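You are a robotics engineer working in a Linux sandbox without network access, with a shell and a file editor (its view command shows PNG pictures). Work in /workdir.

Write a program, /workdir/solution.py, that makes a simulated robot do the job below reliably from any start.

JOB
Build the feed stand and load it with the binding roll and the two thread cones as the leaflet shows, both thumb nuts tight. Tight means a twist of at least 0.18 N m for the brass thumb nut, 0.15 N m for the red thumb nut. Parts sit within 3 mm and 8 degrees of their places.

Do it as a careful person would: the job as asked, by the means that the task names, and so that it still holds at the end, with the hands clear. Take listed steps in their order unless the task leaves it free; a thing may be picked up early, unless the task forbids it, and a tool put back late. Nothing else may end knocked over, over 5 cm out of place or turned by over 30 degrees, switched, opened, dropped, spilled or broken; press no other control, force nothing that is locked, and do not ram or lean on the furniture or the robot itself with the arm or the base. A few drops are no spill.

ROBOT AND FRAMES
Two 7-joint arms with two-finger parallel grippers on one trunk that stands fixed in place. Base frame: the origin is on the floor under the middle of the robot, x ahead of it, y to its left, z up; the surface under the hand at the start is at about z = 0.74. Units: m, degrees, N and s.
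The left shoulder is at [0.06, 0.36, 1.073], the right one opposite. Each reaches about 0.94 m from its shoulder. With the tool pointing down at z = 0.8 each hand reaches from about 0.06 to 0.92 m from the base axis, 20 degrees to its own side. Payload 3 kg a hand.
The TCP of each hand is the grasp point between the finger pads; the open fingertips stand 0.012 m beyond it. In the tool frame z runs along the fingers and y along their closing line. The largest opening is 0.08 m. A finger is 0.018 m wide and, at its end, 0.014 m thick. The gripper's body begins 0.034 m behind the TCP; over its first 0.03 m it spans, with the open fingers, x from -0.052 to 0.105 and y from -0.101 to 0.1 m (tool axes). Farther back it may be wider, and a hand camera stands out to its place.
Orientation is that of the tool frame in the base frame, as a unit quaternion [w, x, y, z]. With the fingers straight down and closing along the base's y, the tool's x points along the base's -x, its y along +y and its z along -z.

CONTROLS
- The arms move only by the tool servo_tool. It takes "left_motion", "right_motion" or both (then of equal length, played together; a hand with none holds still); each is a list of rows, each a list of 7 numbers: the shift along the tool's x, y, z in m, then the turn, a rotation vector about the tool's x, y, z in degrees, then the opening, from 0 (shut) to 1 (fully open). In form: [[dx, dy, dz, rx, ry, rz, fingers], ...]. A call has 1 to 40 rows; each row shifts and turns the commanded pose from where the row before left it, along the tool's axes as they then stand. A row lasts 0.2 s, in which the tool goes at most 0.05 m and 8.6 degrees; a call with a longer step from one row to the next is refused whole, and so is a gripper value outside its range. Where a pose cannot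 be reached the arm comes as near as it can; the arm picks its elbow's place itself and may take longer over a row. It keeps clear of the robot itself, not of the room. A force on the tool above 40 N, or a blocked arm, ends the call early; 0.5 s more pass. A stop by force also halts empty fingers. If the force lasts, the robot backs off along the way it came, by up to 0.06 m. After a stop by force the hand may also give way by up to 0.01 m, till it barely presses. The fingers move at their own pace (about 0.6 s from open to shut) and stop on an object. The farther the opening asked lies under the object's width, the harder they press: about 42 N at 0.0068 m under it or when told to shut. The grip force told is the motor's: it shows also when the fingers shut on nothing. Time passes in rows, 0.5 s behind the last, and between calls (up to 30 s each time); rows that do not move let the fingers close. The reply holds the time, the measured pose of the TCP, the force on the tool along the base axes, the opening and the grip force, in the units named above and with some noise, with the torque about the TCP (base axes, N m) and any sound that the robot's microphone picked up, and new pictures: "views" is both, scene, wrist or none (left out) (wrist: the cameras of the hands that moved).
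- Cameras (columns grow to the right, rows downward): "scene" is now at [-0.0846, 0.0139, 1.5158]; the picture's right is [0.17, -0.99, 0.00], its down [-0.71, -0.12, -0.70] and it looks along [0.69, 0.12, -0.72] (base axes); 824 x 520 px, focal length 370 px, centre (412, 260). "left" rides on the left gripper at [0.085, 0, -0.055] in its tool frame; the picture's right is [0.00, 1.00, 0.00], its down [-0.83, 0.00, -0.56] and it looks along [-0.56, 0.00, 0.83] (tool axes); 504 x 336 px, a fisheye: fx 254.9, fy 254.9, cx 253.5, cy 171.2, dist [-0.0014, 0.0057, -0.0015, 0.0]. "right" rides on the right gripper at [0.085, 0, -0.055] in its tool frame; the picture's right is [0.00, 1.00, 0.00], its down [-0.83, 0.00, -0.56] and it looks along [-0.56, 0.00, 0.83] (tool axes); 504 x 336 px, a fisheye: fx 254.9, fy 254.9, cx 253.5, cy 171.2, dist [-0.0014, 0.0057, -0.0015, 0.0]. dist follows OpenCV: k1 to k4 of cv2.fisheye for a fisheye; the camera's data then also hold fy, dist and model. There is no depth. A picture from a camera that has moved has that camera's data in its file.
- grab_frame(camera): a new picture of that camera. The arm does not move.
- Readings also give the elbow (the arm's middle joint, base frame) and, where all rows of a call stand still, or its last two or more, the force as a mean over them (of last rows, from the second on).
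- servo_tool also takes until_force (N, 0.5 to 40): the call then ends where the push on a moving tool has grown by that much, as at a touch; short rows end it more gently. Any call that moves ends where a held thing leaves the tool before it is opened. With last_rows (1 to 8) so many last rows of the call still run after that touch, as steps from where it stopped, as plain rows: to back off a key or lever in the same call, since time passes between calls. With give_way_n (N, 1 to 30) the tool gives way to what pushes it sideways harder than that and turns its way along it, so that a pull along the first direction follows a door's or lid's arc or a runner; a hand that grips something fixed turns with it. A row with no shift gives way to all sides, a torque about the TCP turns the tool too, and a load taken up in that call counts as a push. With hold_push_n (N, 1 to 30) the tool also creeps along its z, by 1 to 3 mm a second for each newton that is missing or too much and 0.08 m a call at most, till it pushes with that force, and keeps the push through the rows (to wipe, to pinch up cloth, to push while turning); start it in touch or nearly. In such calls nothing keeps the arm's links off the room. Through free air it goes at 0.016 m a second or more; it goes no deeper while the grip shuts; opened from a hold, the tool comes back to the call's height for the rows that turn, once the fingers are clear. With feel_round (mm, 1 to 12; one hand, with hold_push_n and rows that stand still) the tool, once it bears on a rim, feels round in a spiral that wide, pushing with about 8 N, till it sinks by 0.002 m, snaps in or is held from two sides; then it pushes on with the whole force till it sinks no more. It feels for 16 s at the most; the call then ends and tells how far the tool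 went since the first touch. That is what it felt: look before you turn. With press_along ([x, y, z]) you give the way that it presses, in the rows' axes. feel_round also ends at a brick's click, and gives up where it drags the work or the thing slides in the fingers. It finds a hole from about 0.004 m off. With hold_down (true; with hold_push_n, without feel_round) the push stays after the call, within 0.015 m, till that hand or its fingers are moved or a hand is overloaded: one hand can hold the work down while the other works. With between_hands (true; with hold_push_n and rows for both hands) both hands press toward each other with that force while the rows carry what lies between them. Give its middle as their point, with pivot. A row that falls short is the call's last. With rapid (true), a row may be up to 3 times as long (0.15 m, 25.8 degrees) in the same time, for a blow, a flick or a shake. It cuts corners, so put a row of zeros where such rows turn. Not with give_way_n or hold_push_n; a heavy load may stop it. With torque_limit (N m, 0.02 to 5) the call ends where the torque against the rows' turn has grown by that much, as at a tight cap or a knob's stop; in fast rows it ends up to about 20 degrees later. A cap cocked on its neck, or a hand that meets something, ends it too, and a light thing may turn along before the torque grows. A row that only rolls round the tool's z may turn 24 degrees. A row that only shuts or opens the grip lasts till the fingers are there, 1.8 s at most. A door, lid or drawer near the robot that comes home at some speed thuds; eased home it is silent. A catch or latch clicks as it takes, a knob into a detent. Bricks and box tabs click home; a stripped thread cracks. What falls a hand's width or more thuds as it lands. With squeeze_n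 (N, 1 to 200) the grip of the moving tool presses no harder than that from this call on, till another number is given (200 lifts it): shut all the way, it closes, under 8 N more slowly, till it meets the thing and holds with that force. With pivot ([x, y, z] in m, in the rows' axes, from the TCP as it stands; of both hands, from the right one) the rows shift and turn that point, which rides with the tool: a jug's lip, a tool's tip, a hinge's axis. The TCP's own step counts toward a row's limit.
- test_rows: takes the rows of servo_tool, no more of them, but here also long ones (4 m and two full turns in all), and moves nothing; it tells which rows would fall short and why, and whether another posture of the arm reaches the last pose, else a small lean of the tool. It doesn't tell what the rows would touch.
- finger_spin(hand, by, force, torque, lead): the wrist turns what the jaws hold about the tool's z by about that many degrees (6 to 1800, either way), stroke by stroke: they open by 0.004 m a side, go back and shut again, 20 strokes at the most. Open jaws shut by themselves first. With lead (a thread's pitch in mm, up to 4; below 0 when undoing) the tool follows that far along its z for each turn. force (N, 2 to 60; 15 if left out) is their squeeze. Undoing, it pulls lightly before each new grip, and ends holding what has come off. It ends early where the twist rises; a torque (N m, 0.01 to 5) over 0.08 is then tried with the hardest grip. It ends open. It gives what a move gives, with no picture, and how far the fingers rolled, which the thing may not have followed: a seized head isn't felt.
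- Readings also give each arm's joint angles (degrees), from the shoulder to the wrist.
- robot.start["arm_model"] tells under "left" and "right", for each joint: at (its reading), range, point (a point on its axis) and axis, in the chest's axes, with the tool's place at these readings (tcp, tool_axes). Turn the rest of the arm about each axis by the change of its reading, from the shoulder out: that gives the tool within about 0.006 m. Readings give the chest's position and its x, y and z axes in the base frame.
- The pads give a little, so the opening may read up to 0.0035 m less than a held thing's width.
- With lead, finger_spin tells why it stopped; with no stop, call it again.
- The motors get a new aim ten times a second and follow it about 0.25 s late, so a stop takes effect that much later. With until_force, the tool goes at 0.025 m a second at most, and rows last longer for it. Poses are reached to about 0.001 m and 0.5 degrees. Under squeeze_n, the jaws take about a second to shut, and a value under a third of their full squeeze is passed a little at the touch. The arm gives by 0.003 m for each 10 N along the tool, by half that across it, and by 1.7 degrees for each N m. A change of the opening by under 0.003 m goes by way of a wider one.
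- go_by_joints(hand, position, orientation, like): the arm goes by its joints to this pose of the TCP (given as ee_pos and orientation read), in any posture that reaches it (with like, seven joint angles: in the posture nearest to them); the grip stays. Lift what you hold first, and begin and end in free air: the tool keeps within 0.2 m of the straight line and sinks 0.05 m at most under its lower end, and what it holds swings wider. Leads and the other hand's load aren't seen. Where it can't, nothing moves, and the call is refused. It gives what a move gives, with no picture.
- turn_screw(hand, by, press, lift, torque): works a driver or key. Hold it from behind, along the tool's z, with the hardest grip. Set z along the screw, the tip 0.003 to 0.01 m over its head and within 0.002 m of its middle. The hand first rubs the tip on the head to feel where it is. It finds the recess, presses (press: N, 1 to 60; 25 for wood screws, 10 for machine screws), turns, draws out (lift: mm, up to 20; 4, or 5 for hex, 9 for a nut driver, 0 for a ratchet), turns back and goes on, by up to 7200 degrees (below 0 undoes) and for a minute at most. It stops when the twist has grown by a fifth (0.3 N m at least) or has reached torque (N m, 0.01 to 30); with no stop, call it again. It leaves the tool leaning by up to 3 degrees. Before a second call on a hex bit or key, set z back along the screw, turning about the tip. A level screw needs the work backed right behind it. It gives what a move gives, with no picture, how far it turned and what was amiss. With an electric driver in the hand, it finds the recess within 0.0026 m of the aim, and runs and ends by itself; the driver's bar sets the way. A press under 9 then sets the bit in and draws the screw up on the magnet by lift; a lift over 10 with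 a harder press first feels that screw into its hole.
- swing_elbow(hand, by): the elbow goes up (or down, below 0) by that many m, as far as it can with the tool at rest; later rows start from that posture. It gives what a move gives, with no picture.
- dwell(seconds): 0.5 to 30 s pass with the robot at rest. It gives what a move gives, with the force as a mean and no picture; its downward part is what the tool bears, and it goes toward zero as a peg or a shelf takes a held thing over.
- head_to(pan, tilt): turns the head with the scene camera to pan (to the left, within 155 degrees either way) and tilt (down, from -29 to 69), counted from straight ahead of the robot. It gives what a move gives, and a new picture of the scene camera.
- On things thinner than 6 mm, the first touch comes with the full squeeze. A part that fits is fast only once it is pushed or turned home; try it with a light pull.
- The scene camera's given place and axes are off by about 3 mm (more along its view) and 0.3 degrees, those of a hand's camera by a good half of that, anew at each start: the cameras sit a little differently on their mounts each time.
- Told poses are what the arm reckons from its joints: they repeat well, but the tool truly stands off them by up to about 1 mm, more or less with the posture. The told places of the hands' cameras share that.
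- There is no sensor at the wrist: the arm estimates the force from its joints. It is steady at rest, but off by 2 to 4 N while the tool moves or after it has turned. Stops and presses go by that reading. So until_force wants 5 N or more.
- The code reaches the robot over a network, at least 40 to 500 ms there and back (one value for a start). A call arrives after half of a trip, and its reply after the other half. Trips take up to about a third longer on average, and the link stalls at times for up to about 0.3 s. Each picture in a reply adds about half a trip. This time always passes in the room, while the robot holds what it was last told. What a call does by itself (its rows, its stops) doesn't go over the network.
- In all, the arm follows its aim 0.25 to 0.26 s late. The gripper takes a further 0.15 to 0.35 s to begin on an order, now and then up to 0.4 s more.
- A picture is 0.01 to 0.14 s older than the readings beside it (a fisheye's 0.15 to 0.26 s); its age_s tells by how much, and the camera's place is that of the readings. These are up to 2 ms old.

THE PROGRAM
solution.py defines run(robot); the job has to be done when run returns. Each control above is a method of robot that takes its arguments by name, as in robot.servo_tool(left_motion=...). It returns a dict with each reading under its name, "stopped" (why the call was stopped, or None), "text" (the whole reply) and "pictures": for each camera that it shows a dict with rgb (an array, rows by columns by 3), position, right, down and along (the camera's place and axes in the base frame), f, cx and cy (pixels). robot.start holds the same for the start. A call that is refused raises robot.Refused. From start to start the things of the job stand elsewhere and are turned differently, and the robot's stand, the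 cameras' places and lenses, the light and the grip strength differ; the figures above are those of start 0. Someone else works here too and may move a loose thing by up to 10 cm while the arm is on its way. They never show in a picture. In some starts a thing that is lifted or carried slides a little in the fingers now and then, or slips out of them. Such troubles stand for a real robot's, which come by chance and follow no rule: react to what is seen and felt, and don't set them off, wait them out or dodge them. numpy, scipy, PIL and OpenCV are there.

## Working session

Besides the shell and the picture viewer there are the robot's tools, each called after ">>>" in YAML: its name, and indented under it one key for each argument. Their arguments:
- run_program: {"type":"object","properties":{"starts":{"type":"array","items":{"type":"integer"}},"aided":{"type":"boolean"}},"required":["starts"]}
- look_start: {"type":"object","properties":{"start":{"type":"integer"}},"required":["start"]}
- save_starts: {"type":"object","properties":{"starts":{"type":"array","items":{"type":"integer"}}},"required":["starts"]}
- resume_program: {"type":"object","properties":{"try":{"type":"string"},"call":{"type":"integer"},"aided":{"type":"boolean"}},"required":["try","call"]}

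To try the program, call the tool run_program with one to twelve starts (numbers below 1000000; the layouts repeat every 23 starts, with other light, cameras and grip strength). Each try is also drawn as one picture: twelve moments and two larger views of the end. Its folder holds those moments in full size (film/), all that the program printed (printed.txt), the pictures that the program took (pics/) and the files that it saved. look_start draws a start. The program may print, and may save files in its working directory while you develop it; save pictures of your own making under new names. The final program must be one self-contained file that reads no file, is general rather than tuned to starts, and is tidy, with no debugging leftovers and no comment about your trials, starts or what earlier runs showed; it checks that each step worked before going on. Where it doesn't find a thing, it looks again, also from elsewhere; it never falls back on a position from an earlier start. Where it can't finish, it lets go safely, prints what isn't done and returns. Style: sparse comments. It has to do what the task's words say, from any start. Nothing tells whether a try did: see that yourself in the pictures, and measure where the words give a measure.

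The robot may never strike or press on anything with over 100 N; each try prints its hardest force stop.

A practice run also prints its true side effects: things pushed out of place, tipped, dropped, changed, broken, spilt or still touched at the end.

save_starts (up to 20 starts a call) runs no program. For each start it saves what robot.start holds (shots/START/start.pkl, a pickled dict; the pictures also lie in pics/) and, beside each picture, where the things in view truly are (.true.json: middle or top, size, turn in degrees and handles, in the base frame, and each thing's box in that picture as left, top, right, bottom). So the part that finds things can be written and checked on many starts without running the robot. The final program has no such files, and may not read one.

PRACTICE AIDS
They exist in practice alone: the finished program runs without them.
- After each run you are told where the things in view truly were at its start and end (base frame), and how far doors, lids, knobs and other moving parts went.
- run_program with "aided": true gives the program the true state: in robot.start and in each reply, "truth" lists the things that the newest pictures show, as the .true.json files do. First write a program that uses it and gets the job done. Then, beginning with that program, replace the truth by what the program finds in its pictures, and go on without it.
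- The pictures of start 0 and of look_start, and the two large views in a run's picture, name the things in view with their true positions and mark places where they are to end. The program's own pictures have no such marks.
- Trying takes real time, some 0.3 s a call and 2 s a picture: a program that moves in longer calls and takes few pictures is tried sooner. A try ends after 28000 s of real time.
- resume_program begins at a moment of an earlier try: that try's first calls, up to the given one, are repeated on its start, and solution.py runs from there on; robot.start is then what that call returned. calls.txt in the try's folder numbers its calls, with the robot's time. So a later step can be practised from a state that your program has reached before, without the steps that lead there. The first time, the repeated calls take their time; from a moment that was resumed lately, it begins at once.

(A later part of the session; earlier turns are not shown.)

View /workdir/pics/show.png

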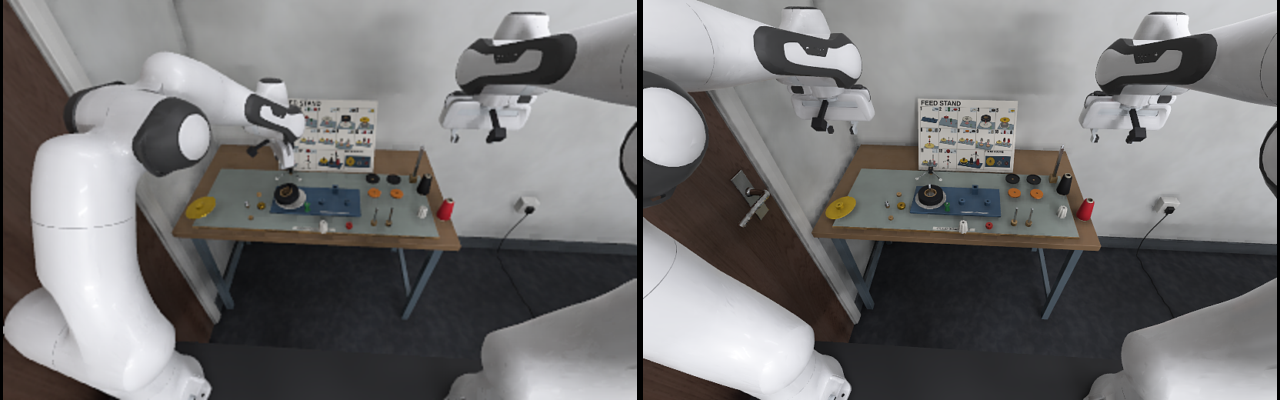

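```bash
cd /workdir; ls; wc -l src/*
```

```text
build.py
dev
pics
runs
shots
solution.py
src
start0
   90 src/a_geometry.py
  211 src/b_shapes.py
  232 src/c_vision.py
  223 src/d_bench.py
  150 src/e_arm.py
  253 src/f_plan.py
  149 src/g_eyes.py
  228 src/h_job.py
 1536 total
```

```bash
cd /workdir; cat src/a_geometry.py src/b_shapes.py
```

```text
"""Builds the feed stand from the kit on the table. Lengths are in mm and angles in degrees."""
from collections import namedtuple
from contextlib import contextmanager, suppress

import cv2
import numpy as np
from scipy.spatial.transform import Rotation

UP = np.array([0., 0., 1.])
DOWN = np.diag([-1., 1., -1.])
inverse = np.linalg.inv


# ---------------------------------------------------------------- geometry

def turn(x=0., y=0., z=0.):
    return Rotation.from_rotvec([x, y, z], degrees=True).as_matrix()


def pose(place=(0, 0, 0), axes=np.eye(3)):
    T = np.eye(4)
    T[:3, :3], T[:3, 3] = axes, place
    return T


def apply(T, points):
    return np.asarray(points, float) @ T[:3, :3].T + T[:3, 3]


def shifted(T, by):
    return pose(T[:3, 3] + by, T[:3, :3])


def raised(T, by):
    return shifted(T, by * UP)


def spun(T, by):
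    return T @ pose(axes=turn(z=by))


def unit(v):
    return v / np.maximum(np.linalg.norm(v, axis=-1, keepdims=True), 1e-9)


def dot(a, b):
    return (a * b).sum(-1)


def angle(a, b):
    return np.degrees(np.arccos(np.clip(dot(a, b), -1, 1)))


def swing(a, b):
    """Rotation vector of the shortest turn from direction a to direction b."""
    return unit(np.cross(a, b) + [1e-7, 0, 0]) * angle(a, b)


def tilt(T):
    return angle(T[:3, 2], UP)


def heading(v):
    return np.degrees(np.arctan2(v[1], v[0]))


def apart(a, b):
    return np.hypot(a[0] - b[0], a[1] - b[1])


def grid(*axes):
    return np.stack(np.meshgrid(*axes, indexing='ij'), -1).reshape(-1, len(axes))


def ramp(x, zero, one):
    return np.clip((x - zero) / (one - zero), 0, 1)


def hidden(points, eye, columns):
    """Which points lie behind upright cylinders (x, y, radius, bottom, top), seen from the eye."""
    if not len(columns):
        return np.zeros(len(points), bool)
    ray = (eye - points)[:, None]
    rise = np.where(abs(ray[..., 2]) < 1e-3, 1e-3, ray[..., 2])
    a, b = ((columns[:, k] - points[:, None, 2]) / rise for k in (3, 4))
    first, last = np.maximum(np.minimum(a, b), 0), np.minimum(np.maximum(a, b), 1)
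    to, flat = columns[:, :2] - points[:, None, :2], ray[..., :2]
    along = np.clip(dot(to, flat) / (dot(flat, flat) + 1e-9), first, last)
    return ((first < last) & (np.linalg.norm(to - along[..., None] * flat, axis=2) < columns[:, 2])).any(1)


# ---------------------------------------------------------------- shapes

RED, ORANGE, YELLOW, GREEN, BLUE, WOOD, BLACK, WHITE, GREY, MAT, ANY = range(11)


class Shape:
    """A body of turned and square pieces, with its origin in the middle of its foot.

    edges: place, direction, normals of the two faces, rounding, colour. skin: place, normal, colour.
    """

    def __init__(self):
        self.edges, self.skin = np.zeros((0, 14)), np.zeros((0, 7))
        self.walls, self.slabs = [], np.zeros((0, 5))
        self.round = True

    def _add(self, name, vectors, *numbers):
        rows = np.hstack(np.broadcast_arrays(*vectors))
        setattr(self, name, np.vstack([getattr(self, name), np.c_[rows, np.tile(numbers, (len(rows), 1))]]))

    def turned(self, colour, *profile, at=(0, 0)):
        """Adds a piece by its profile of (radius, height, rounding), from the top outward and down."""
        rounding = [(*corner, 0)[2] for corner in profile]
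        profile, centre = np.array([corner[:2] for corner in profile], float), np.r_[at, 0]
        steps = np.diff(profile, axis=0)
        normals = unit(np.c_[-steps[:, 1], steps[:, 0]])

        def spokes(count):
            a = (np.arange(count) + 0.5) * 2 * np.pi / count
            return np.c_[np.cos(a), np.sin(a), 0 * a]

        for k, (r, z) in enumerate(profile[1:-1]):
            out = spokes(int(np.clip(3 * r + 0.5, 20, 72)))
            faces = [out * n[0] + UP * n[1] for n in normals[k:k + 2]]
            self._add('edges', [centre + out * r + UP * z, np.cross(UP, out), *faces], rounding[k + 1], colour)
        for a, b, n in zip(profile, profile[1:], normals):
            length = np.linalg.norm(b - a)
            if n[0] > -0.5 and length > 2.5:
                for r, z in np.linspace(a, b, int(length / 20) + 3)[1:-1]:
                    out = spokes(12)
                    self._add('skin', [centre + out * r + UP * z, out * n[0] + UP * n[1]], colour)
            if n[0] > 0.5:
                if length > 5:
                    self.walls.append((centre, a, b, n, colour))
                cuts = np.linspace(a, b, int(length / 22) + 2)
                for top, foot in zip(cuts, cuts[1:]):
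                    self.slabs = np.vstack([self.slabs, [*at, max(top[0], foot[0]), foot[1], top[1]]])
        self.round &= not any(at)
        return self

    def square(self, colour, width, length, foot, top, rounding=0, at=(0, 0), hole=False):
        centre, half, e = np.r_[at, (foot + top) / 2], np.array([width, length, top - foot]) / 2, np.eye(3)
        for k in range(3):
            i, j = (k + 1) % 3, (k + 2) % 3
            run = np.linspace(-0.85, 0.85, int(np.clip(half[k] / 2, 6, 36)))[:, None] * e[k]
            for a, b in grid([-1, 1], [-1, 1]):
                place, faces = centre + half * (run + a * e[i] + b * e[j]), [a * e[i], b * e[j]]
                if not hole:
                    self._add('edges', [place, e[k], *faces], rounding, colour)
                elif faces[0][2] + faces[1][2] > 0:
                    self._add('edges', [place, e[k], UP, UP - sum(faces)], rounding, colour)
            if not hole and min(half[i], half[j]) * 15 > max(half[i], half[j]):
                spots = grid(*[np.linspace(-0.6, 0.6, int(np.clip(half[m] / 15, 2, 6))) for m in (i, j)]) @ e[[i, j]]
                for a in (-1, 1):
                    self._add('skin', [centre + half * (spots + a * e[k]), a * e[k]], colour)
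        if not hole and width < 50:
            cuts = np.linspace(foot, top, int((top - foot) / 22) + 2)
            self.slabs = np.vstack([self.slabs] + [[*at, width / 2, a, b] for a, b in zip(cuts, cuts[1:])])
        self.round = False
        return self

    def outline(self, eye):
        """Edges seen from the eye: place, direction, outward side (zero for a crease), colour."""
        place, run, one, two, rounding, colour = np.split(self.edges, [3, 6, 9, 12, 13], axis=1)
        sight = unit(eye - place)
        front = np.c_[dot(one, sight), dot(two, sight)] > 0.02
        across, crease = unit(np.cross(run, sight)), front.all(1, keepdims=True)
        out = across * np.sign(dot(across, one + two))[:, None] * ~crease
        place = place + rounding * (out + crease * unit(one + two) - (one + two) / (1 + dot(one, two))[:, None])
        found = [np.hstack([place, run, out, colour])[front.any(1)]]
        for centre, a, b, n, colour in self.walls:
            to = eye - centre
            reach = (a[0] - n[1] / n[0] * (to[2] - a[1])) / max(np.hypot(*to[:2]), 1e-6)
            if abs(reach) < 0.95:
                for side in np.arctan2(to[1], to[0]) + np.array([-1, 1]) * np.arccos(reach):
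                    out = np.array([np.cos(side), np.sin(side), 0])
                    ends = [centre + out * r + UP * z for r, z in (a, b)]
                    line = np.linspace(*ends, int(np.clip(abs(a[1] - b[1]) / 2.5 + 0.1, 5, 24)) + 2)[1:-1]
                    rest = np.r_[unit(ends[0] - ends[1]), out * n[0] + UP * n[1], colour]
                    found.append(np.c_[line, np.tile(rest, (len(line), 1))])
        return self._unhidden(np.vstack(found), eye)

    def surface(self, eye):
        return self._unhidden(self.skin[dot(self.skin[:, 3:6], unit(eye - self.skin[:, :3])) > 0.25], eye)

    def _unhidden(self, rows, eye):
        lifted = rows[:, :3] + 1.5 * unit(eye - rows[:, :3])
        return rows[~hidden(lifted, eye, self.cores)]

    def __add__(self, other):
        both = Shape()
        for name in ('edges', 'skin', 'slabs'):
            setattr(both, name, np.vstack([getattr(self, name), getattr(other, name)]))
        both.walls, both.round = self.walls + other.walls, self.round and other.round
        return both

    def columns(self, T):
        """Upright cylinders that enclose the body at this pose."""
        s, c = np.sin(np.radians(tilt(T))), abs(T[2, 2])
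        half, r = (self.slabs[:, 4] - self.slabs[:, 3]) / 2, self.slabs[:, 2]
        middle = apply(T, np.c_[self.slabs[:, :2], self.slabs[:, 3] + half])
        rise = r * s + half * c
        return np.c_[middle[:, :2], np.hypot(r, half * s), middle[:, 2] - rise, middle[:, 2] + rise]

    def distance(self, points):
        x, y, r, foot, top = self.slabs.T
        beside = np.hypot(points[:, :1] - x, points[:, 1:2] - y) - r
        beyond = np.maximum(points[:, 2:] - top, foot - points[:, 2:])
        return np.hypot(np.maximum(beside, 0), np.maximum(beyond, 0)).min(1)

    @property
    def cores(self):
        return self.slabs * [1, 1, 0.85, 1, 1] - [0, 0, 0.5, 0, 0.5]

    @property
    def height(self):
        return self.edges[:, 2].max()

    @property
    def radius(self):
        return np.hypot(*self.edges[:, :2].T).max()

    @property
    def taper(self):
        return max([np.degrees(np.arcsin(n[1])) for _, a, b, n, _ in self.walls if a[1] - b[1] > 30], default=0)

    def rested(self, place, axes, level):
        """The pose with its middle over a place and its lowest point on a level."""
        T = pose(np.r_[place[:2], 0] - axes[:, 2] * self.height / 2, axes)
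        return raised(T, level - apply(T, self.edges[:, :3])[:, 2].min())


def ring(colour, hole, radius, height, rounding):
    return Shape().turned(colour, (hole, height - 2), (hole, height), (radius, height, rounding), (radius, 0, rounding),
                          (hole, 0), (hole, 2))


def nut(colour, hole, flat, radius, height):
    bevel = radius - flat
    return Shape().turned(colour, (hole, height - 2), (hole, height), (flat, height), (radius, height - bevel),
                          (radius, bevel), (flat, 0), (hole, 0), (hole, 2))


def flange(colour, hub, flat, height):
    return Shape().turned(colour, (4.4, height - 2), (4.4, height), (flat, height), (hub, height - hub + flat), (hub, 3),
                          (60, 3, 0.6), (60, 0, 0.6), (4.4, 0))


def cone(colour):
    return (Shape().turned(colour, (12, 84), (14.5, 84), (17.5, 80), (26, 8), (22, 3))
            .turned(ANY, (10, 88), (10, 90), (12, 90), (12.5, 84)).turned(ANY, (22, 3), (22, 0), (19, 0), (19, 2)))


def guide():
    shape = Shape().square(BLACK, 20, 20, 0, 22, 0.8).turned(BLACK, (3.3, 20), (3.3, 22), (10, 22))
    for eye in ((-64, -49), (-64, 49)):
        shape.turned(WHITE, (2.5, 12), (2.5, 14), (6, 14), (6, 11), (2.5, 11), at=eye)
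        shape.slabs = np.vstack([shape.slabs] + [[*np.multiply(eye, k), 2, 11, 14] for k in np.arange(0.2, 0.9, 0.09)])
    return shape


def base():
    shape = Shape().square(BLUE, 149.8, 340.1, 0, 12.1, 3)
    for at, radius, bright, top in ((SPINDLE, 4, 70, 86.1), (ROLLER_PIN, 3.05, 45.5, 47)):
        shape.turned(ANY, (0, top), (radius, top, 1.2), (radius, bright), (0, bright), at=at)
        shape.turned(BLUE, (radius, bright - 2), (radius, 12), at=at)
    for at in SOCKETS:
        shape.turned(BLUE, (3.95, 28), (3.95, 29.6, 0.3), (11.75, 29.6, 0.75), (11.75, 12), at=at)
    shape.square(BLUE, 24.25, 24.25, 12, 42, 0.35, MAST_SOCKET)
    return shape.square(BLUE, 12.9, 12.9, 12, 42, 0.3, MAST_SOCKET, hole=True)


SPINDLE, ROLLER_PIN, MAST_SOCKET = (-0.1, 100), (-56.2, 29.9), (45.85, -71.35)
SOCKETS = [(-18.4, -22.5), (-18.4, -120.65)]

SHAPES = {
    'base': base(),
    'mat': Shape().square(MAT, 336, 878, 11, 12),
    'peg': Shape().turned(WOOD, (0, 0), (7.5, 0), (7.5, -9), (0, -9)),
    'cup': Shape().turned(WOOD, (4.3, 14), (4.3, 16), (10.3, 16), (10.3, 0), (0, 0)),
    'block': Shape().square(WOOD, 26, 26, 0, 28),
    'yellow flange': flange(YELLOW, 15, 14, 17),
    'white flange': flange(WHITE, 19, 17, 15),
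    'roll': (Shape().turned(BLACK, (23, 25), (48, 25, 2), (48, 0, 2), (23, 0))
             .turned(WOOD, (20, 22), (20, 25), (23, 25), (30, 25))),
    'red cone': cone(RED),
    'black cone': cone(BLACK),
    'pad': ring(ORANGE, 4.4, 25.3, 8, 1.2),
    'washer': ring(RED, 4.4, 25, 4, 0.8),
    'plate': Shape().turned(BLACK, (4.4, 1), (4.4, 3), (28, 3), (28, 8), (30, 8, 0.5), (30, 0, 0.8), (4.4, 0)),
    'roller': Shape().turned(GREEN, (3.4, 28), (3.4, 30), (11, 30, 0.5), (11, 28, 0.5), (8, 28), (8, 2),
                             (11, 2, 0.5), (11, 0, 0.5), (3.4, 0)),
    'holder': Shape().turned(WHITE, (4.4, 38), (4.4, 40), (11.5, 40), (12.8, 37), (16.8, 0), (4.4, 0), (4.4, 2)),
    'brass nut': nut(YELLOW, 4.2, 14, 15.5, 14),
    'red nut': nut(RED, 3.2, 11.3, 12.5, 12),
    'guide': guide(),
    'mast': Shape().square(ANY, 12, 12, 0, 168, 0.5).turned(ANY, (0, 180.5), (3, 180.5, 1), (3, 168)),
    'pin': Shape().turned(ANY, (0, 84), (4, 84, 1.2), (4, 0, 1.2), (0, 0)),
    'spring': ring(ANY, 5.5, 8, 16, 0.8),
}
```

```bash
cd /workdir; cat src/c_vision.py src/d_bench.py
```

```text
# ---------------------------------------------------------------- pictures

TABLE_TOP, MAT_TOP = 740, 752
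CAMERA_FROM_TOOL = np.array([0, -39.2, -93.3])  # in the camera's axes


def hand_pieces(opening):
    """Corners of the fingers and the palm in the tool frame."""
    finger = np.array([(0, 12), (14, 12), (0, -6), (16, -6), (12, -34), (29, -24), (29, -34)], float)
    fingers = [np.array([(x, side * (opening / 2 + y), z) for y, z in finger for x in (-9.5, 9.5)]) for side in (-1, 1)]
    return fingers, [grid([-23, 23], [y, y + 17], [-34, -50]) for y in range(-102, 102, 17)]


def sample(image, pixels):
    flat = pixels.reshape(-1, pixels.shape[-2], 2).astype(np.float32)
    found = cv2.remap(image, flat[..., 0], flat[..., 1], cv2.INTER_LINEAR)
    return found.reshape(pixels.shape[:-1] + image.shape[2:])


class View:
    """A picture of a hand's camera, with its colours taken relative to the mat."""

    def __init__(self, picture, tool, opening, mount, mat_colour=None):
        u, _, v = np.linalg.svd(np.array([picture[k] for k in ('right', 'down', 'along')], float).T)
        self.told = pose(tool[:3, 3] + u @ v @ CAMERA_FROM_TOOL, u @ v)
        self.mount, self.tool, self.opening = mount, tool, opening
        self.focal, self.lens = np.array([picture['f'], picture['fy']]), picture['dist']
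        self.centre = np.array([picture['cx'], picture['cy']]) - 0.5
        rgb = np.asarray(picture['rgb'], np.float32)
        lit = cv2.circle(np.zeros(rgb.shape[:2], np.float32), self.centre.astype(int).tolist(), 272, 1, -1)
        lit[:3] = lit[-3:] = lit[:, :3] = lit[:, -3:] = 0
        fingers, palm = hand_pieces(opening)
        self.field = self.without(lit, [apply(tool, corners) for corners in palm], 5)
        self.clear = self.without(self.field, [apply(tool, corners) for corners in fingers], 5)
        logs = np.log(cv2.GaussianBlur(rgb, (0, 0), 0.8) + 8)
        self.mat_colour = self._mat_colour(logs, mat_colour)
        self.image = (cv2.GaussianBlur(rgb, (0, 0), 0.6) + 8) * np.exp(-self.mat_colour)
        self.colours = self._classes(logs - self.mat_colour)

    @property
    def camera(self):
        return self.told @ self.mount

    @property
    def eye(self):
        return self.camera[:3, 3]

    def project(self, points):
        camera = self.camera
        q = (points - camera[:3, 3]) @ camera[:3, :3]
        r = np.hypot(q[..., 0], q[..., 1]) + 1e-9
        a = np.arctan2(r, q[..., 2])
        bent = a * np.polyval([*self.lens[::-1], 1], a * a)
        return self.centre + self.focal * q[..., :2] * (bent / r)[..., None]

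    def rays(self):
        """Directions of every other pixel, in the camera's axes."""
        rows, columns = (np.arange(0.5, n, 2) for n in self.clear.shape)
        bent = (np.stack(np.meshgrid(columns, rows), -1) - self.centre) / self.focal
        a = np.linalg.norm(bent, axis=2, keepdims=True)
        return np.dstack([unit(bent) * np.sin(a), np.cos(a)])

    def slopes(self, points):
        """Pixels of the points, and how they move with each coordinate."""
        pixels = self.project(points[:, None] + 0.1 * np.eye(4, 3, -1))
        return pixels[:, 0], 10 * (pixels[:, 1:] - pixels[:, :1])

    def without(self, mask, bodies, border):
        mask = mask.copy()
        for corners in bodies:
            hull = cv2.convexHull(self.project(corners).astype(np.int32))
            cv2.fillConvexPoly(mask, hull, 0)
            cv2.polylines(mask, [hull], True, 0, border)
        return mask

    def shows(self, points):
        pixels, (x, y, z) = self.project(points), apply(inverse(self.tool), points).T
        before_fingers = (z < 30) & ((x > 10) | (abs(y) < self.opening / 2 - 1))
        return np.where(before_fingers, sample(self.field, pixels), sample(self.clear, pixels)) > 0.9

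    def _mat_colour(self, logs, before):
        spots = grid(np.arange(560, 870, 8.), np.arange(-340, 450, 8.), [MAT_TOP])
        spots = spots[self.shows(spots)]
        if len(spots) < 50:
            return before if before is not None else np.median(logs.reshape(-1, 3), 0)
        seen = sample(logs, self.project(spots))
        colour = np.median(seen, 0) if before is None else before
        for _ in range(3):
            off = seen - colour
            alike = (np.ptp(off, axis=1) < 0.07) & (abs(off[:, 1]) < 0.45)
            if alike.sum() > 30:
                colour = np.median(seen[alike], 0)
        return colour

    def _classes(self, logs):
        red, blue, light = logs[..., 0] - logs[..., 1], logs[..., 2] - logs[..., 1], logs.max(2)

        def near(r, b, reach):
            return ramp(np.hypot(red - r, blue - b), 1.25 * reach, 0.75 * reach)

        grey = near(0.02, 0.03, 0.16)
        plain = (near(0, 0, 0.07) * (abs(light) < 0.4) * self.clear).astype(np.float32)
        around = cv2.blur(plain * light, (71, 71)) / (cv2.blur(plain, (71, 71)) + 0.03)
        mat = near(0, 0, 0.11) * ramp(abs(light - around), 0.35, 0.15)
        blue_base, wood = near(-0.21, 0.25, 0.17), near(0.23, -0.23, 0.17)
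        maps = [ramp(red, 0.5, 0.7) * ramp(blue, -0.45, -0.3),
                near(0.52, -0.7, 0.25),
                ramp(blue, -0.45, -0.65) * ramp(red + 0.5 * blue, 0.15, 0.0),
                ramp(red, -0.2, -0.35) * ramp(blue, -0.05, -0.2),
                blue_base,
                wood,
                ramp(light, -0.5, -0.75) * near(0.02, 0.05, 0.3),
                grey * ramp(light - around + 3 * red, 0.1, 0.3),
                near(0.02, 0.05, 0.2) * (1 - mat),
                mat,
                np.full_like(red, 0.5)]
        return np.vstack(maps).astype(np.float32)

    def colour(self, pixels, classes):
        """How well the pixels match their colour classes."""
        rows = np.clip(pixels[..., 1], 0, len(self.clear) - 1) + classes * len(self.clear)
        return sample(self.colours, np.stack([pixels[..., 0], rows], -1))

    def features(self, shape, T, others, kind='outline'):
        """The shape's outline or surface points that this picture shows, in the base frame."""
        rows = getattr(shape, kind)(apply(inverse(T), self.eye))
        count = len(rows)
        rows[:, :3] = apply(T, rows[:, :3])
        for k in range(3, rows.shape[1] - 1, 3):
            rows[:, k:k + 3] = rows[:, k:k + 3] @ T[:3, :3].T
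        if count:
            rows = rows[self.shows(rows[:, :3]) & ~hidden(rows[:, :3], self.eye, others)]
        return rows, len(rows) / max(count, 1)


def edge_frames(view, rows):
    """Pixels, slopes and image normals of outline points, and which of them border the body."""
    pixels, slopes = view.slopes(rows[:, :3])
    run = unit(np.einsum('ni,nij->nj', rows[:, 3:6], slopes))
    normals = run[:, ::-1] * [1, -1]
    outward = dot(normals, np.einsum('ni,nij->nj', rows[:, 6:9], slopes))
    return pixels, slopes, normals * np.where(outward < 0, -1, 1)[:, None], outward != 0


def likeness(shape, T, views, others, shifts=np.zeros((1, 3))):
    """How well the shape matches the pictures at each shift of its pose, from 0 to about 1."""
    total, weight = np.zeros(len(shifts)), 0.1
    for view in views:
        rows, share = view.features(shape, T, others)
        if share < 0.2 or len(rows) < 8:
            continue
        rows = rows[::len(rows) // 100 + 1]
        pixels, slopes, normals, rim = edge_frames(view, rows)
        pixels = pixels + np.einsum('si,nij->snj', shifts, slopes)
        inner, outer = pixels - 1.5 * normals, pixels + 1.5 * normals
        step = np.linalg.norm(np.sqrt(sample(view.image, inner)) - np.sqrt(sample(view.image, outer)), axis=2)
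        step = ramp(step, 0.03, 0.2)
        border = np.where(rows[:, 9] == ANY, 0.7 * step, view.colour(inner, rows[:, 9]) - view.colour(outer, rows[:, 9]))
        skin, _ = view.features(shape, T, others, 'surface')
        skin, filled = skin[skin[:, 6] != ANY], step
        if len(skin):
            pixels, slopes = view.slopes(skin[:, :3])
            filled = view.colour(pixels + np.einsum('si,nij->snj', shifts, slopes), skin[:, 6])
        score = step.mean(1) + (border * rim).sum(1) / max(rim.sum(), 1) + filled.mean(1)
        trust = share * min(1, 250 / np.linalg.norm(T[:3, 3] - view.eye))
        total, weight = total + trust * score / 2.5, weight + trust
    return total / weight


def search(shape, T, views, others, shifts):
    scores = likeness(shape, T, views, others, shifts)
    return scores.max(), shifted(T, shifts[scores.argmax()])


def edge_offsets(view, rows, window):
    """How far the nearest fitting edge lies from each outline point, in pixels along its normal."""
    pixels, slopes, normals, rim = edge_frames(view, rows)
    steps = np.arange(-window - 2, window + 2.01, 0.5)
    line = pixels[:, None] + steps[:, None] * normals[:, None]
    aside = (normals[:, ::-1] * [1, -1])[:, None]
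    profile = sum(sample(view.image, line + k * aside) for k in (-1, 0, 1)) / 3
    slope = np.linalg.norm(profile[:, 4:-2] - profile[:, 2:-4], axis=2)
    own = view.colour(line, rows[:, 9:])
    inner, outer = own[:, :-6], own[:, 6:]
    fitting = 0.15 + np.where(rim[:, None], inner * (1 - 0.7 * outer), inner * outer)
    steps = steps[3:-3]
    peaks = np.zeros(slope.shape, bool)
    peaks[:, 1:-1] = (slope[:, 1:-1] >= slope[:, 2:]) & (slope[:, 1:-1] > slope[:, :-2])
    contrast = slope / np.sqrt(profile[:, 3:-3].mean(2) + 0.01) / 2
    best = (peaks * np.sqrt(contrast) * fitting * np.exp(-(steps / window) ** 2)).argmax(1).clip(1, len(steps) - 2)
    n = np.arange(len(rows))
    before, peak, after = (slope[n, best + k] for k in (-1, 0, 1))
    offsets = steps[best] + (0.25 * (before - after) / np.minimum(before - 2 * peak + after, -1e-6)).clip(-0.5, 0.5)
    weights = peaks[n, best] * ramp(contrast[n, best], 0.012, 0.06) * ramp(fitting[n, best], 0.1, 0.5) * np.where(rim, 1, 0.5)
    return offsets, weights, np.einsum('nij,nj->ni', slopes, normals)


def refine(shape, T, views, others, spread, about=None, mount=None, windows=(4, 3, 2, 2, 1.5)):
    """Fits the pose to the edges in the pictures, and with it the camera's mount if one is given.

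    spread: how far the pose may be off along and round the axes of the frame `about`.
    Also gives the share of edges that fit.
    """
    about = pose(apply(T, UP * shape.height / 2)) if about is None else about
    spread = np.r_[spread, [1.5, 1.5, 2, 0.25, 0.25, 0.25] if mount is not None else []]
    prior, moved, share = np.diag(1 / np.maximum(spread, 1e-3) ** 2), np.zeros(len(spread)), 0
    for window in windows:
        found = []
        for view in views:
            rows, _ = view.features(shape, T, others)
            if len(rows) >= 8:
                offsets, weights, by_place = edge_offsets(view, rows, window)
                frames = [(about, 1)] + [(view.camera, -1)] * (mount is not None)
                found.append(np.column_stack([offsets, weights] + [
                    sign * by @ frame[:3, :3] for frame, sign in frames
                    for by in (by_place, np.radians(np.cross(rows[:, :3] - frame[:3, 3], by_place)))]))
        if not found:
            return T, 0
        offsets, weights, by = np.split(np.vstack(found), [1, 2], axis=1)
        change = np.zeros(len(spread))
        for _ in range(6):
            misses = offsets - by @ change[:, None]
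            trust = weights / (1 + (misses / (0.25 * window)) ** 2)
            change = np.linalg.solve(by.T @ (trust * by) + prior, (by.T @ (trust * offsets))[:, 0] - prior @ moved)
        share = np.mean((abs(misses) < 0.8) & (weights > 0.1))
        moved += change
        T = about @ pose(change[:3], turn(*change[3:6])) @ inverse(about) @ T
        about = shifted(about, about[:3, :3] @ change[:3])
        if mount is not None:
            mount[:] = mount @ pose(change[6:9], turn(*change[9:]))
    return T, share

# ---------------------------------------------------------------- the bench

KIT = ['yellow flange', 'white flange', 'roll', 'red cone', 'pad', 'pad', 'washer', 'plate', 'plate', 'mast', 'black cone',
       'roller', 'guide', 'holder', 'holder', 'brass nut', 'red nut', 'pin', 'pin', 'spring']
STANDS = {'pin': 'cup', 'mast': 'block', **dict.fromkeys(['washer', 'roller', 'spring', 'plate', 'pad', 'guide'], 'peg')}

# What to look for: colour, radius and height of a blob.
CUES = {
    'yellow flange': [(YELLOW, 60, 5)], 'white flange': [(WHITE, 60, 5)], 'roll': [(BLACK, 48, 15)],
    'red cone': [(RED, 24, 15), (RED, 20, 45)], 'black cone': [(BLACK, 24, 15), (BLACK, 20, 45)],
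    'pad': [(ORANGE, 25, 12)], 'washer': [(RED, 25, 8)], 'plate': [(BLACK, 30, 10)], 'roller': [(GREEN, 10, 18)],
    'guide': [(BLACK, 11, 18)], 'holder': [(WHITE, 14, 28), (WHITE, 14, 10)], 'brass nut': [(YELLOW, 15, 7)],
    'red nut': [(RED, 12, 6)], 'spring': [(WOOD, 8, 4), (WHITE, 8, 8), (GREY, 8, 8)],
    'pin': [(WOOD, 10, 12), (GREY, 6, 4)], 'mast': [(WOOD, 13, 22), (GREY, 8, 6)],
}

# The furniture, from the middle of the mat's foot.
MAT_HALF, BASE_HALF = np.array([168, 439]), np.array([75, 170])
TABLE_FRONT, TABLE_BACK, TABLE_HALF = -195, 380, 507
LEAFLET_FOOT, LEAFLET_LEAN, LEAFLET_HALF, LEAFLET_TOP = 181, 0.56, 214, 266
WALL, DOOR_FRAME = 560, (-145, 510)


class Thing:
    def __init__(self, name, T=None):
        self.name, self.shape, self.T = name, SHAPES[name], T
        self.standing, self.seated, self.host, self.last = name in STANDS, False, None, None

    def lose(self):
        self.T, self.last = None, self.last if self.T is None else self.middle

    @property
    def look(self):
        return self.shape + SHAPES[STANDS[self.name]] if self.standing else self.shape

    @property
    def middle(self):
        return apply(self.T, UP * self.shape.height / 2)

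    @property
    def fair(self):
        """The least likeness at which it counts as seen."""
        return 0.36 if self.name in ('pin', 'mast', 'spring') else 0.5


def box_distance(points, T, low, high):
    q = apply(inverse(T), points)
    return np.linalg.norm(np.maximum(np.maximum(low - q, q - high), 0), axis=-1)


def first(pair):
    return pair[0]


def nearest(views, place, count):
    showing = [view for view in views if view.shows(np.array([place]))[0]]
    return sorted(showing, key=lambda view: np.linalg.norm(view.eye - place))[:count]


class Bench:
    """What is known of the table and the things on it."""

    def __init__(self):
        self.base, self.mat = Thing('base'), None
        self.parts, self.stands = [Thing(name) for name in KIT], []

    def things(self, *but):
        return [t for t in [self.base] + self.parts + self.stands if t.T is not None and t not in but]

    def screens(self, *but):
        """Cylinders that hide what is behind them."""
        return np.vstack([np.zeros((0, 5))] + [t.shape.columns(t.T) for t in self.things(*but)])

    def move_base(self, T):
        change = T @ inverse(self.base.T)
        for thing in [self.base] + [part for part in self.parts if part.seated]:
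            thing.T = change @ thing.T

    def move_post(self, post, T):
        change = T @ inverse(post.T)
        for thing in [post] + [part for part in self.parts if part.host is post]:
            thing.T = change @ thing.T

    def lift(self, thing):
        if thing.standing:
            self.stands, thing.standing = self.stands + [Thing(STANDS[thing.name], thing.T)], False

    @contextmanager
    def supposing(self, moves):
        stands, before = self.stands, [(thing, thing.T, thing.standing) for thing in moves]
        for thing, T in moves.items():
            self.lift(thing)
            thing.T = T
        yield
        self.stands = stands
        for thing, T, standing in before:
            thing.T, thing.standing = T, standing

    def inside_mat(self, place):
        """How far a place lies inside the mat's edge, and the way out there."""
        q = apply(inverse(self.mat), place)[:2]
        k = np.argmin(MAT_HALF - abs(q))
        return MAT_HALF[k] - abs(q[k]), self.mat[:3, k] * np.sign(q[k])

    def on_base(self, points, margin=0):
        return (abs(apply(inverse(self.base.T), points)[..., :2]) < BASE_HALF + margin).all(-1)

    def ground_distance(self, points):
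        return np.minimum.reduce([
            box_distance(points, self.mat, [TABLE_FRONT, -TABLE_HALF, -60], [TABLE_BACK, TABLE_HALF, 0]),
            box_distance(points, self.mat, [*-MAT_HALF, 0], [*MAT_HALF, MAT_TOP - TABLE_TOP]),
            box_distance(points, self.base.T, [*-BASE_HALF, 0], [*BASE_HALF, 12])])

    def wall_distance(self, points):
        x, y, z = np.moveaxis(apply(inverse(self.mat), points), -1, 0)
        before = (LEAFLET_FOOT + LEAFLET_LEAN * z - x) / np.hypot(1, LEAFLET_LEAN)
        leaflet = np.linalg.norm(np.maximum([before, abs(y + 4) - LEAFLET_HALF, z - LEAFLET_TOP], 0), axis=0)
        return np.minimum.reduce([leaflet, WALL - y, np.hypot(*np.maximum([x - DOOR_FRAME[0], DOOR_FRAME[1] - y], 0))])

    def room(self, beads, things):
        """How far each set of spheres (x, y, z, radius) keeps from these things, up to 40."""
        flat = beads.reshape(-1, 4)
        gaps = np.full(len(flat), 40.)
        for thing in things:
            shape = thing.look
            near = np.flatnonzero((flat[:, 2] - flat[:, 3] < shape.columns(thing.T)[:, 4].max() + 40)
                                  & (apart(flat.T, thing.middle) < np.hypot(shape.radius, shape.height / 2) + flat[:, 3] + 40))
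            if len(near):
                gaps[near] = np.minimum(gaps[near], shape.distance(apply(inverse(thing.T), flat[near, :3])) - flat[near, 3])
        return gaps.reshape(beads.shape[:-1]).min(-1)

    def open_ground(self, view):
        """The pixels that look at the table, with no known part in the way."""
        camera = inverse(self.mat) @ view.camera
        eye, rays = camera[:3, 3], view.rays() @ camera[:3, :3].T
        x, y, _ = np.moveaxis(eye - rays * eye[2] / np.minimum(rays[..., 2:], -1e-3), -1, 0)
        ground = (x > TABLE_FRONT) & (x < TABLE_BACK) & (abs(y) < TABLE_HALF)
        facing = np.array([1, 0, -LEAFLET_LEAN])
        _, y, z = np.moveaxis(eye + rays * (LEAFLET_FOOT - eye @ facing) / np.maximum(rays @ facing, 1e-3)[..., None], -1, 0)
        ground &= (abs(y + 4) > LEAFLET_HALF + 4) | (z < -5)
        known = [apply(thing.T, thing.look.edges[:, :3]) for thing in self.things(self.base) if thing.name != 'guide']
        return view.without(view.clear * cv2.resize(ground.astype(np.float32), view.clear.shape[::-1]), known, 3)

    def hints(self, thing, views, count):
        """The places where the pictures agree best on an unexplained blob of the thing's colour."""
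        xs, ys = np.arange(TABLE_FRONT, 280, 2.5), np.arange(-TABLE_HALF, TABLE_HALF, 2.5)
        grounds = [self.open_ground(view) for view in views]
        for colour, radius, height in CUES[thing.name]:
            spots = apply(self.mat, grid(xs, ys, [height + MAT_TOP - TABLE_TOP])).reshape(len(xs), len(ys), 3)
            total, weight = 0, 0.3
            for view, ground in zip(views, grounds):
                pixels = view.project(spots)
                trust = sample(ground, pixels) * np.minimum(1, 300 / np.linalg.norm(spots - view.eye, axis=2)) ** 2
                total, weight = total + trust * view.colour(pixels, colour), weight + trust
            seen, possible = total / weight, self.wall_distance(spots) > radius / 2
            if thing.standing:
                inside = box_distance(spots, self.mat, [*(12 - MAT_HALF), 0], [*(MAT_HALF - 12), 100]) == 0
                possible &= inside & ~self.on_base(spots, 20)
                seen *= possible
            elif colour == WOOD:
                continue
            seen = cv2.GaussianBlur(seen, (0, 0), radius / 5) - 0.7 * cv2.GaussianBlur(seen, (0, 0), radius / 1.5)
            for x, y, r, _, _ in self.screens():
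                possible &= apart(spots.T, (x, y)).T > r + 2
            for _ in range(count):
                place = spots[np.unravel_index(np.where(possible, seen, -1).argmax(), seen.shape)]
                possible &= apart(spots.T, place).T > 1.3 * radius + 8
                yield place

    def attitudes(self, thing, place):
        """Ways in which a thing may rest at a place, each with its levels: the usual ones, then the rare ones."""
        shape = thing.shape
        headings = [heading(self.mat[:3, 0]) + a for a in ([0] if shape.round else [0, -10, 10])]
        depth, out = self.inside_mat(place)
        levels = [TABLE_TOP] * int(depth < 10) + [MAT_TOP] * int(depth > -15) + [MAT_TOP + 12] * int(self.on_base(place, 15))
        usual, rare = [(turn(z=a), levels) for a in headings], []
        if thing.standing:
            return [usual]
        if abs(depth) < shape.radius + shape.height / 3:
            leans = (10,) if shape.radius > 40 else (12, 25, 45)
            usual += [(turn(*np.cross(UP, out) * a), [TABLE_TOP, TABLE_TOP + 3]) for a in leans]
        if shape.height > 0.8 * shape.radius:
            rare += [(turn(z=a) @ turn(y=90 + shape.taper), levels) for a in range(0, 360, 12 if shape.height > 60 else 30)]
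        if not shape.round:
            rare += [(turn(z=a), levels) for a in range(20, 350, 10)]
        return [usual, rare + [(turn(z=a) @ turn(x=180), levels) for a in headings]]

    def match(self, thing, place, views, attitudes):
        """The best of these attitudes near a place: its likeness and pose."""
        shape, others, views = thing.look, self.screens(thing), nearest(views, place, 6)
        line, tried = np.arange(-4, 5) * np.clip(shape.radius / 6, 2.5, 4), []
        for axes, levels in attitudes:
            shifts = grid(line, line, np.subtract(levels, levels[0]))
            tried.append(search(shape, shape.rested(place, axes, levels[0]), views, others, shifts))
        found = []
        for _, T in sorted(tried, key=first, reverse=True)[:3]:
            _, T = search(shape, T, views, others, grid(line, line, [0]))
            lean = 6 if 1 < tilt(T) < 60 else 0.3
            T, _ = refine(shape, T, views, others, [4, 4, 1 + lean / 3, lean, lean, 8], windows=(4, 3, 2, 2))
            core = np.array([[*apply(T, UP * shape.height / 2), 2]])
            possible = self.room(core, self.things(thing)) > 0 and (self.inside_mat(T[:3, 3])[0] > 10 or not thing.standing)
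            found.append((likeness(shape, T, views, others)[0] * possible, T))
        return max(found, key=first)

    def find(self, thing, views):
        """Searches the pictures for a thing, first in its stand if it has one."""
        thing.T = None
        for thing.standing in [True, False] if thing.standing else [False]:
            found, sure = [(0, None)], thing.fair + 0.22
            for place in self.hints(thing, views, 4):
                for attitudes in self.attitudes(thing, place):
                    found.append(self.match(thing, place, views, attitudes))
                    if found[-1][0] > sure and thing.name != 'holder':
                        break
                if max(found, key=first)[0] > sure:
                    break
            score, T = max(found, key=first)
            if score > thing.fair:
                thing.T = T
                return score
        thing.standing = thing.name in STANDS
        return 0
```

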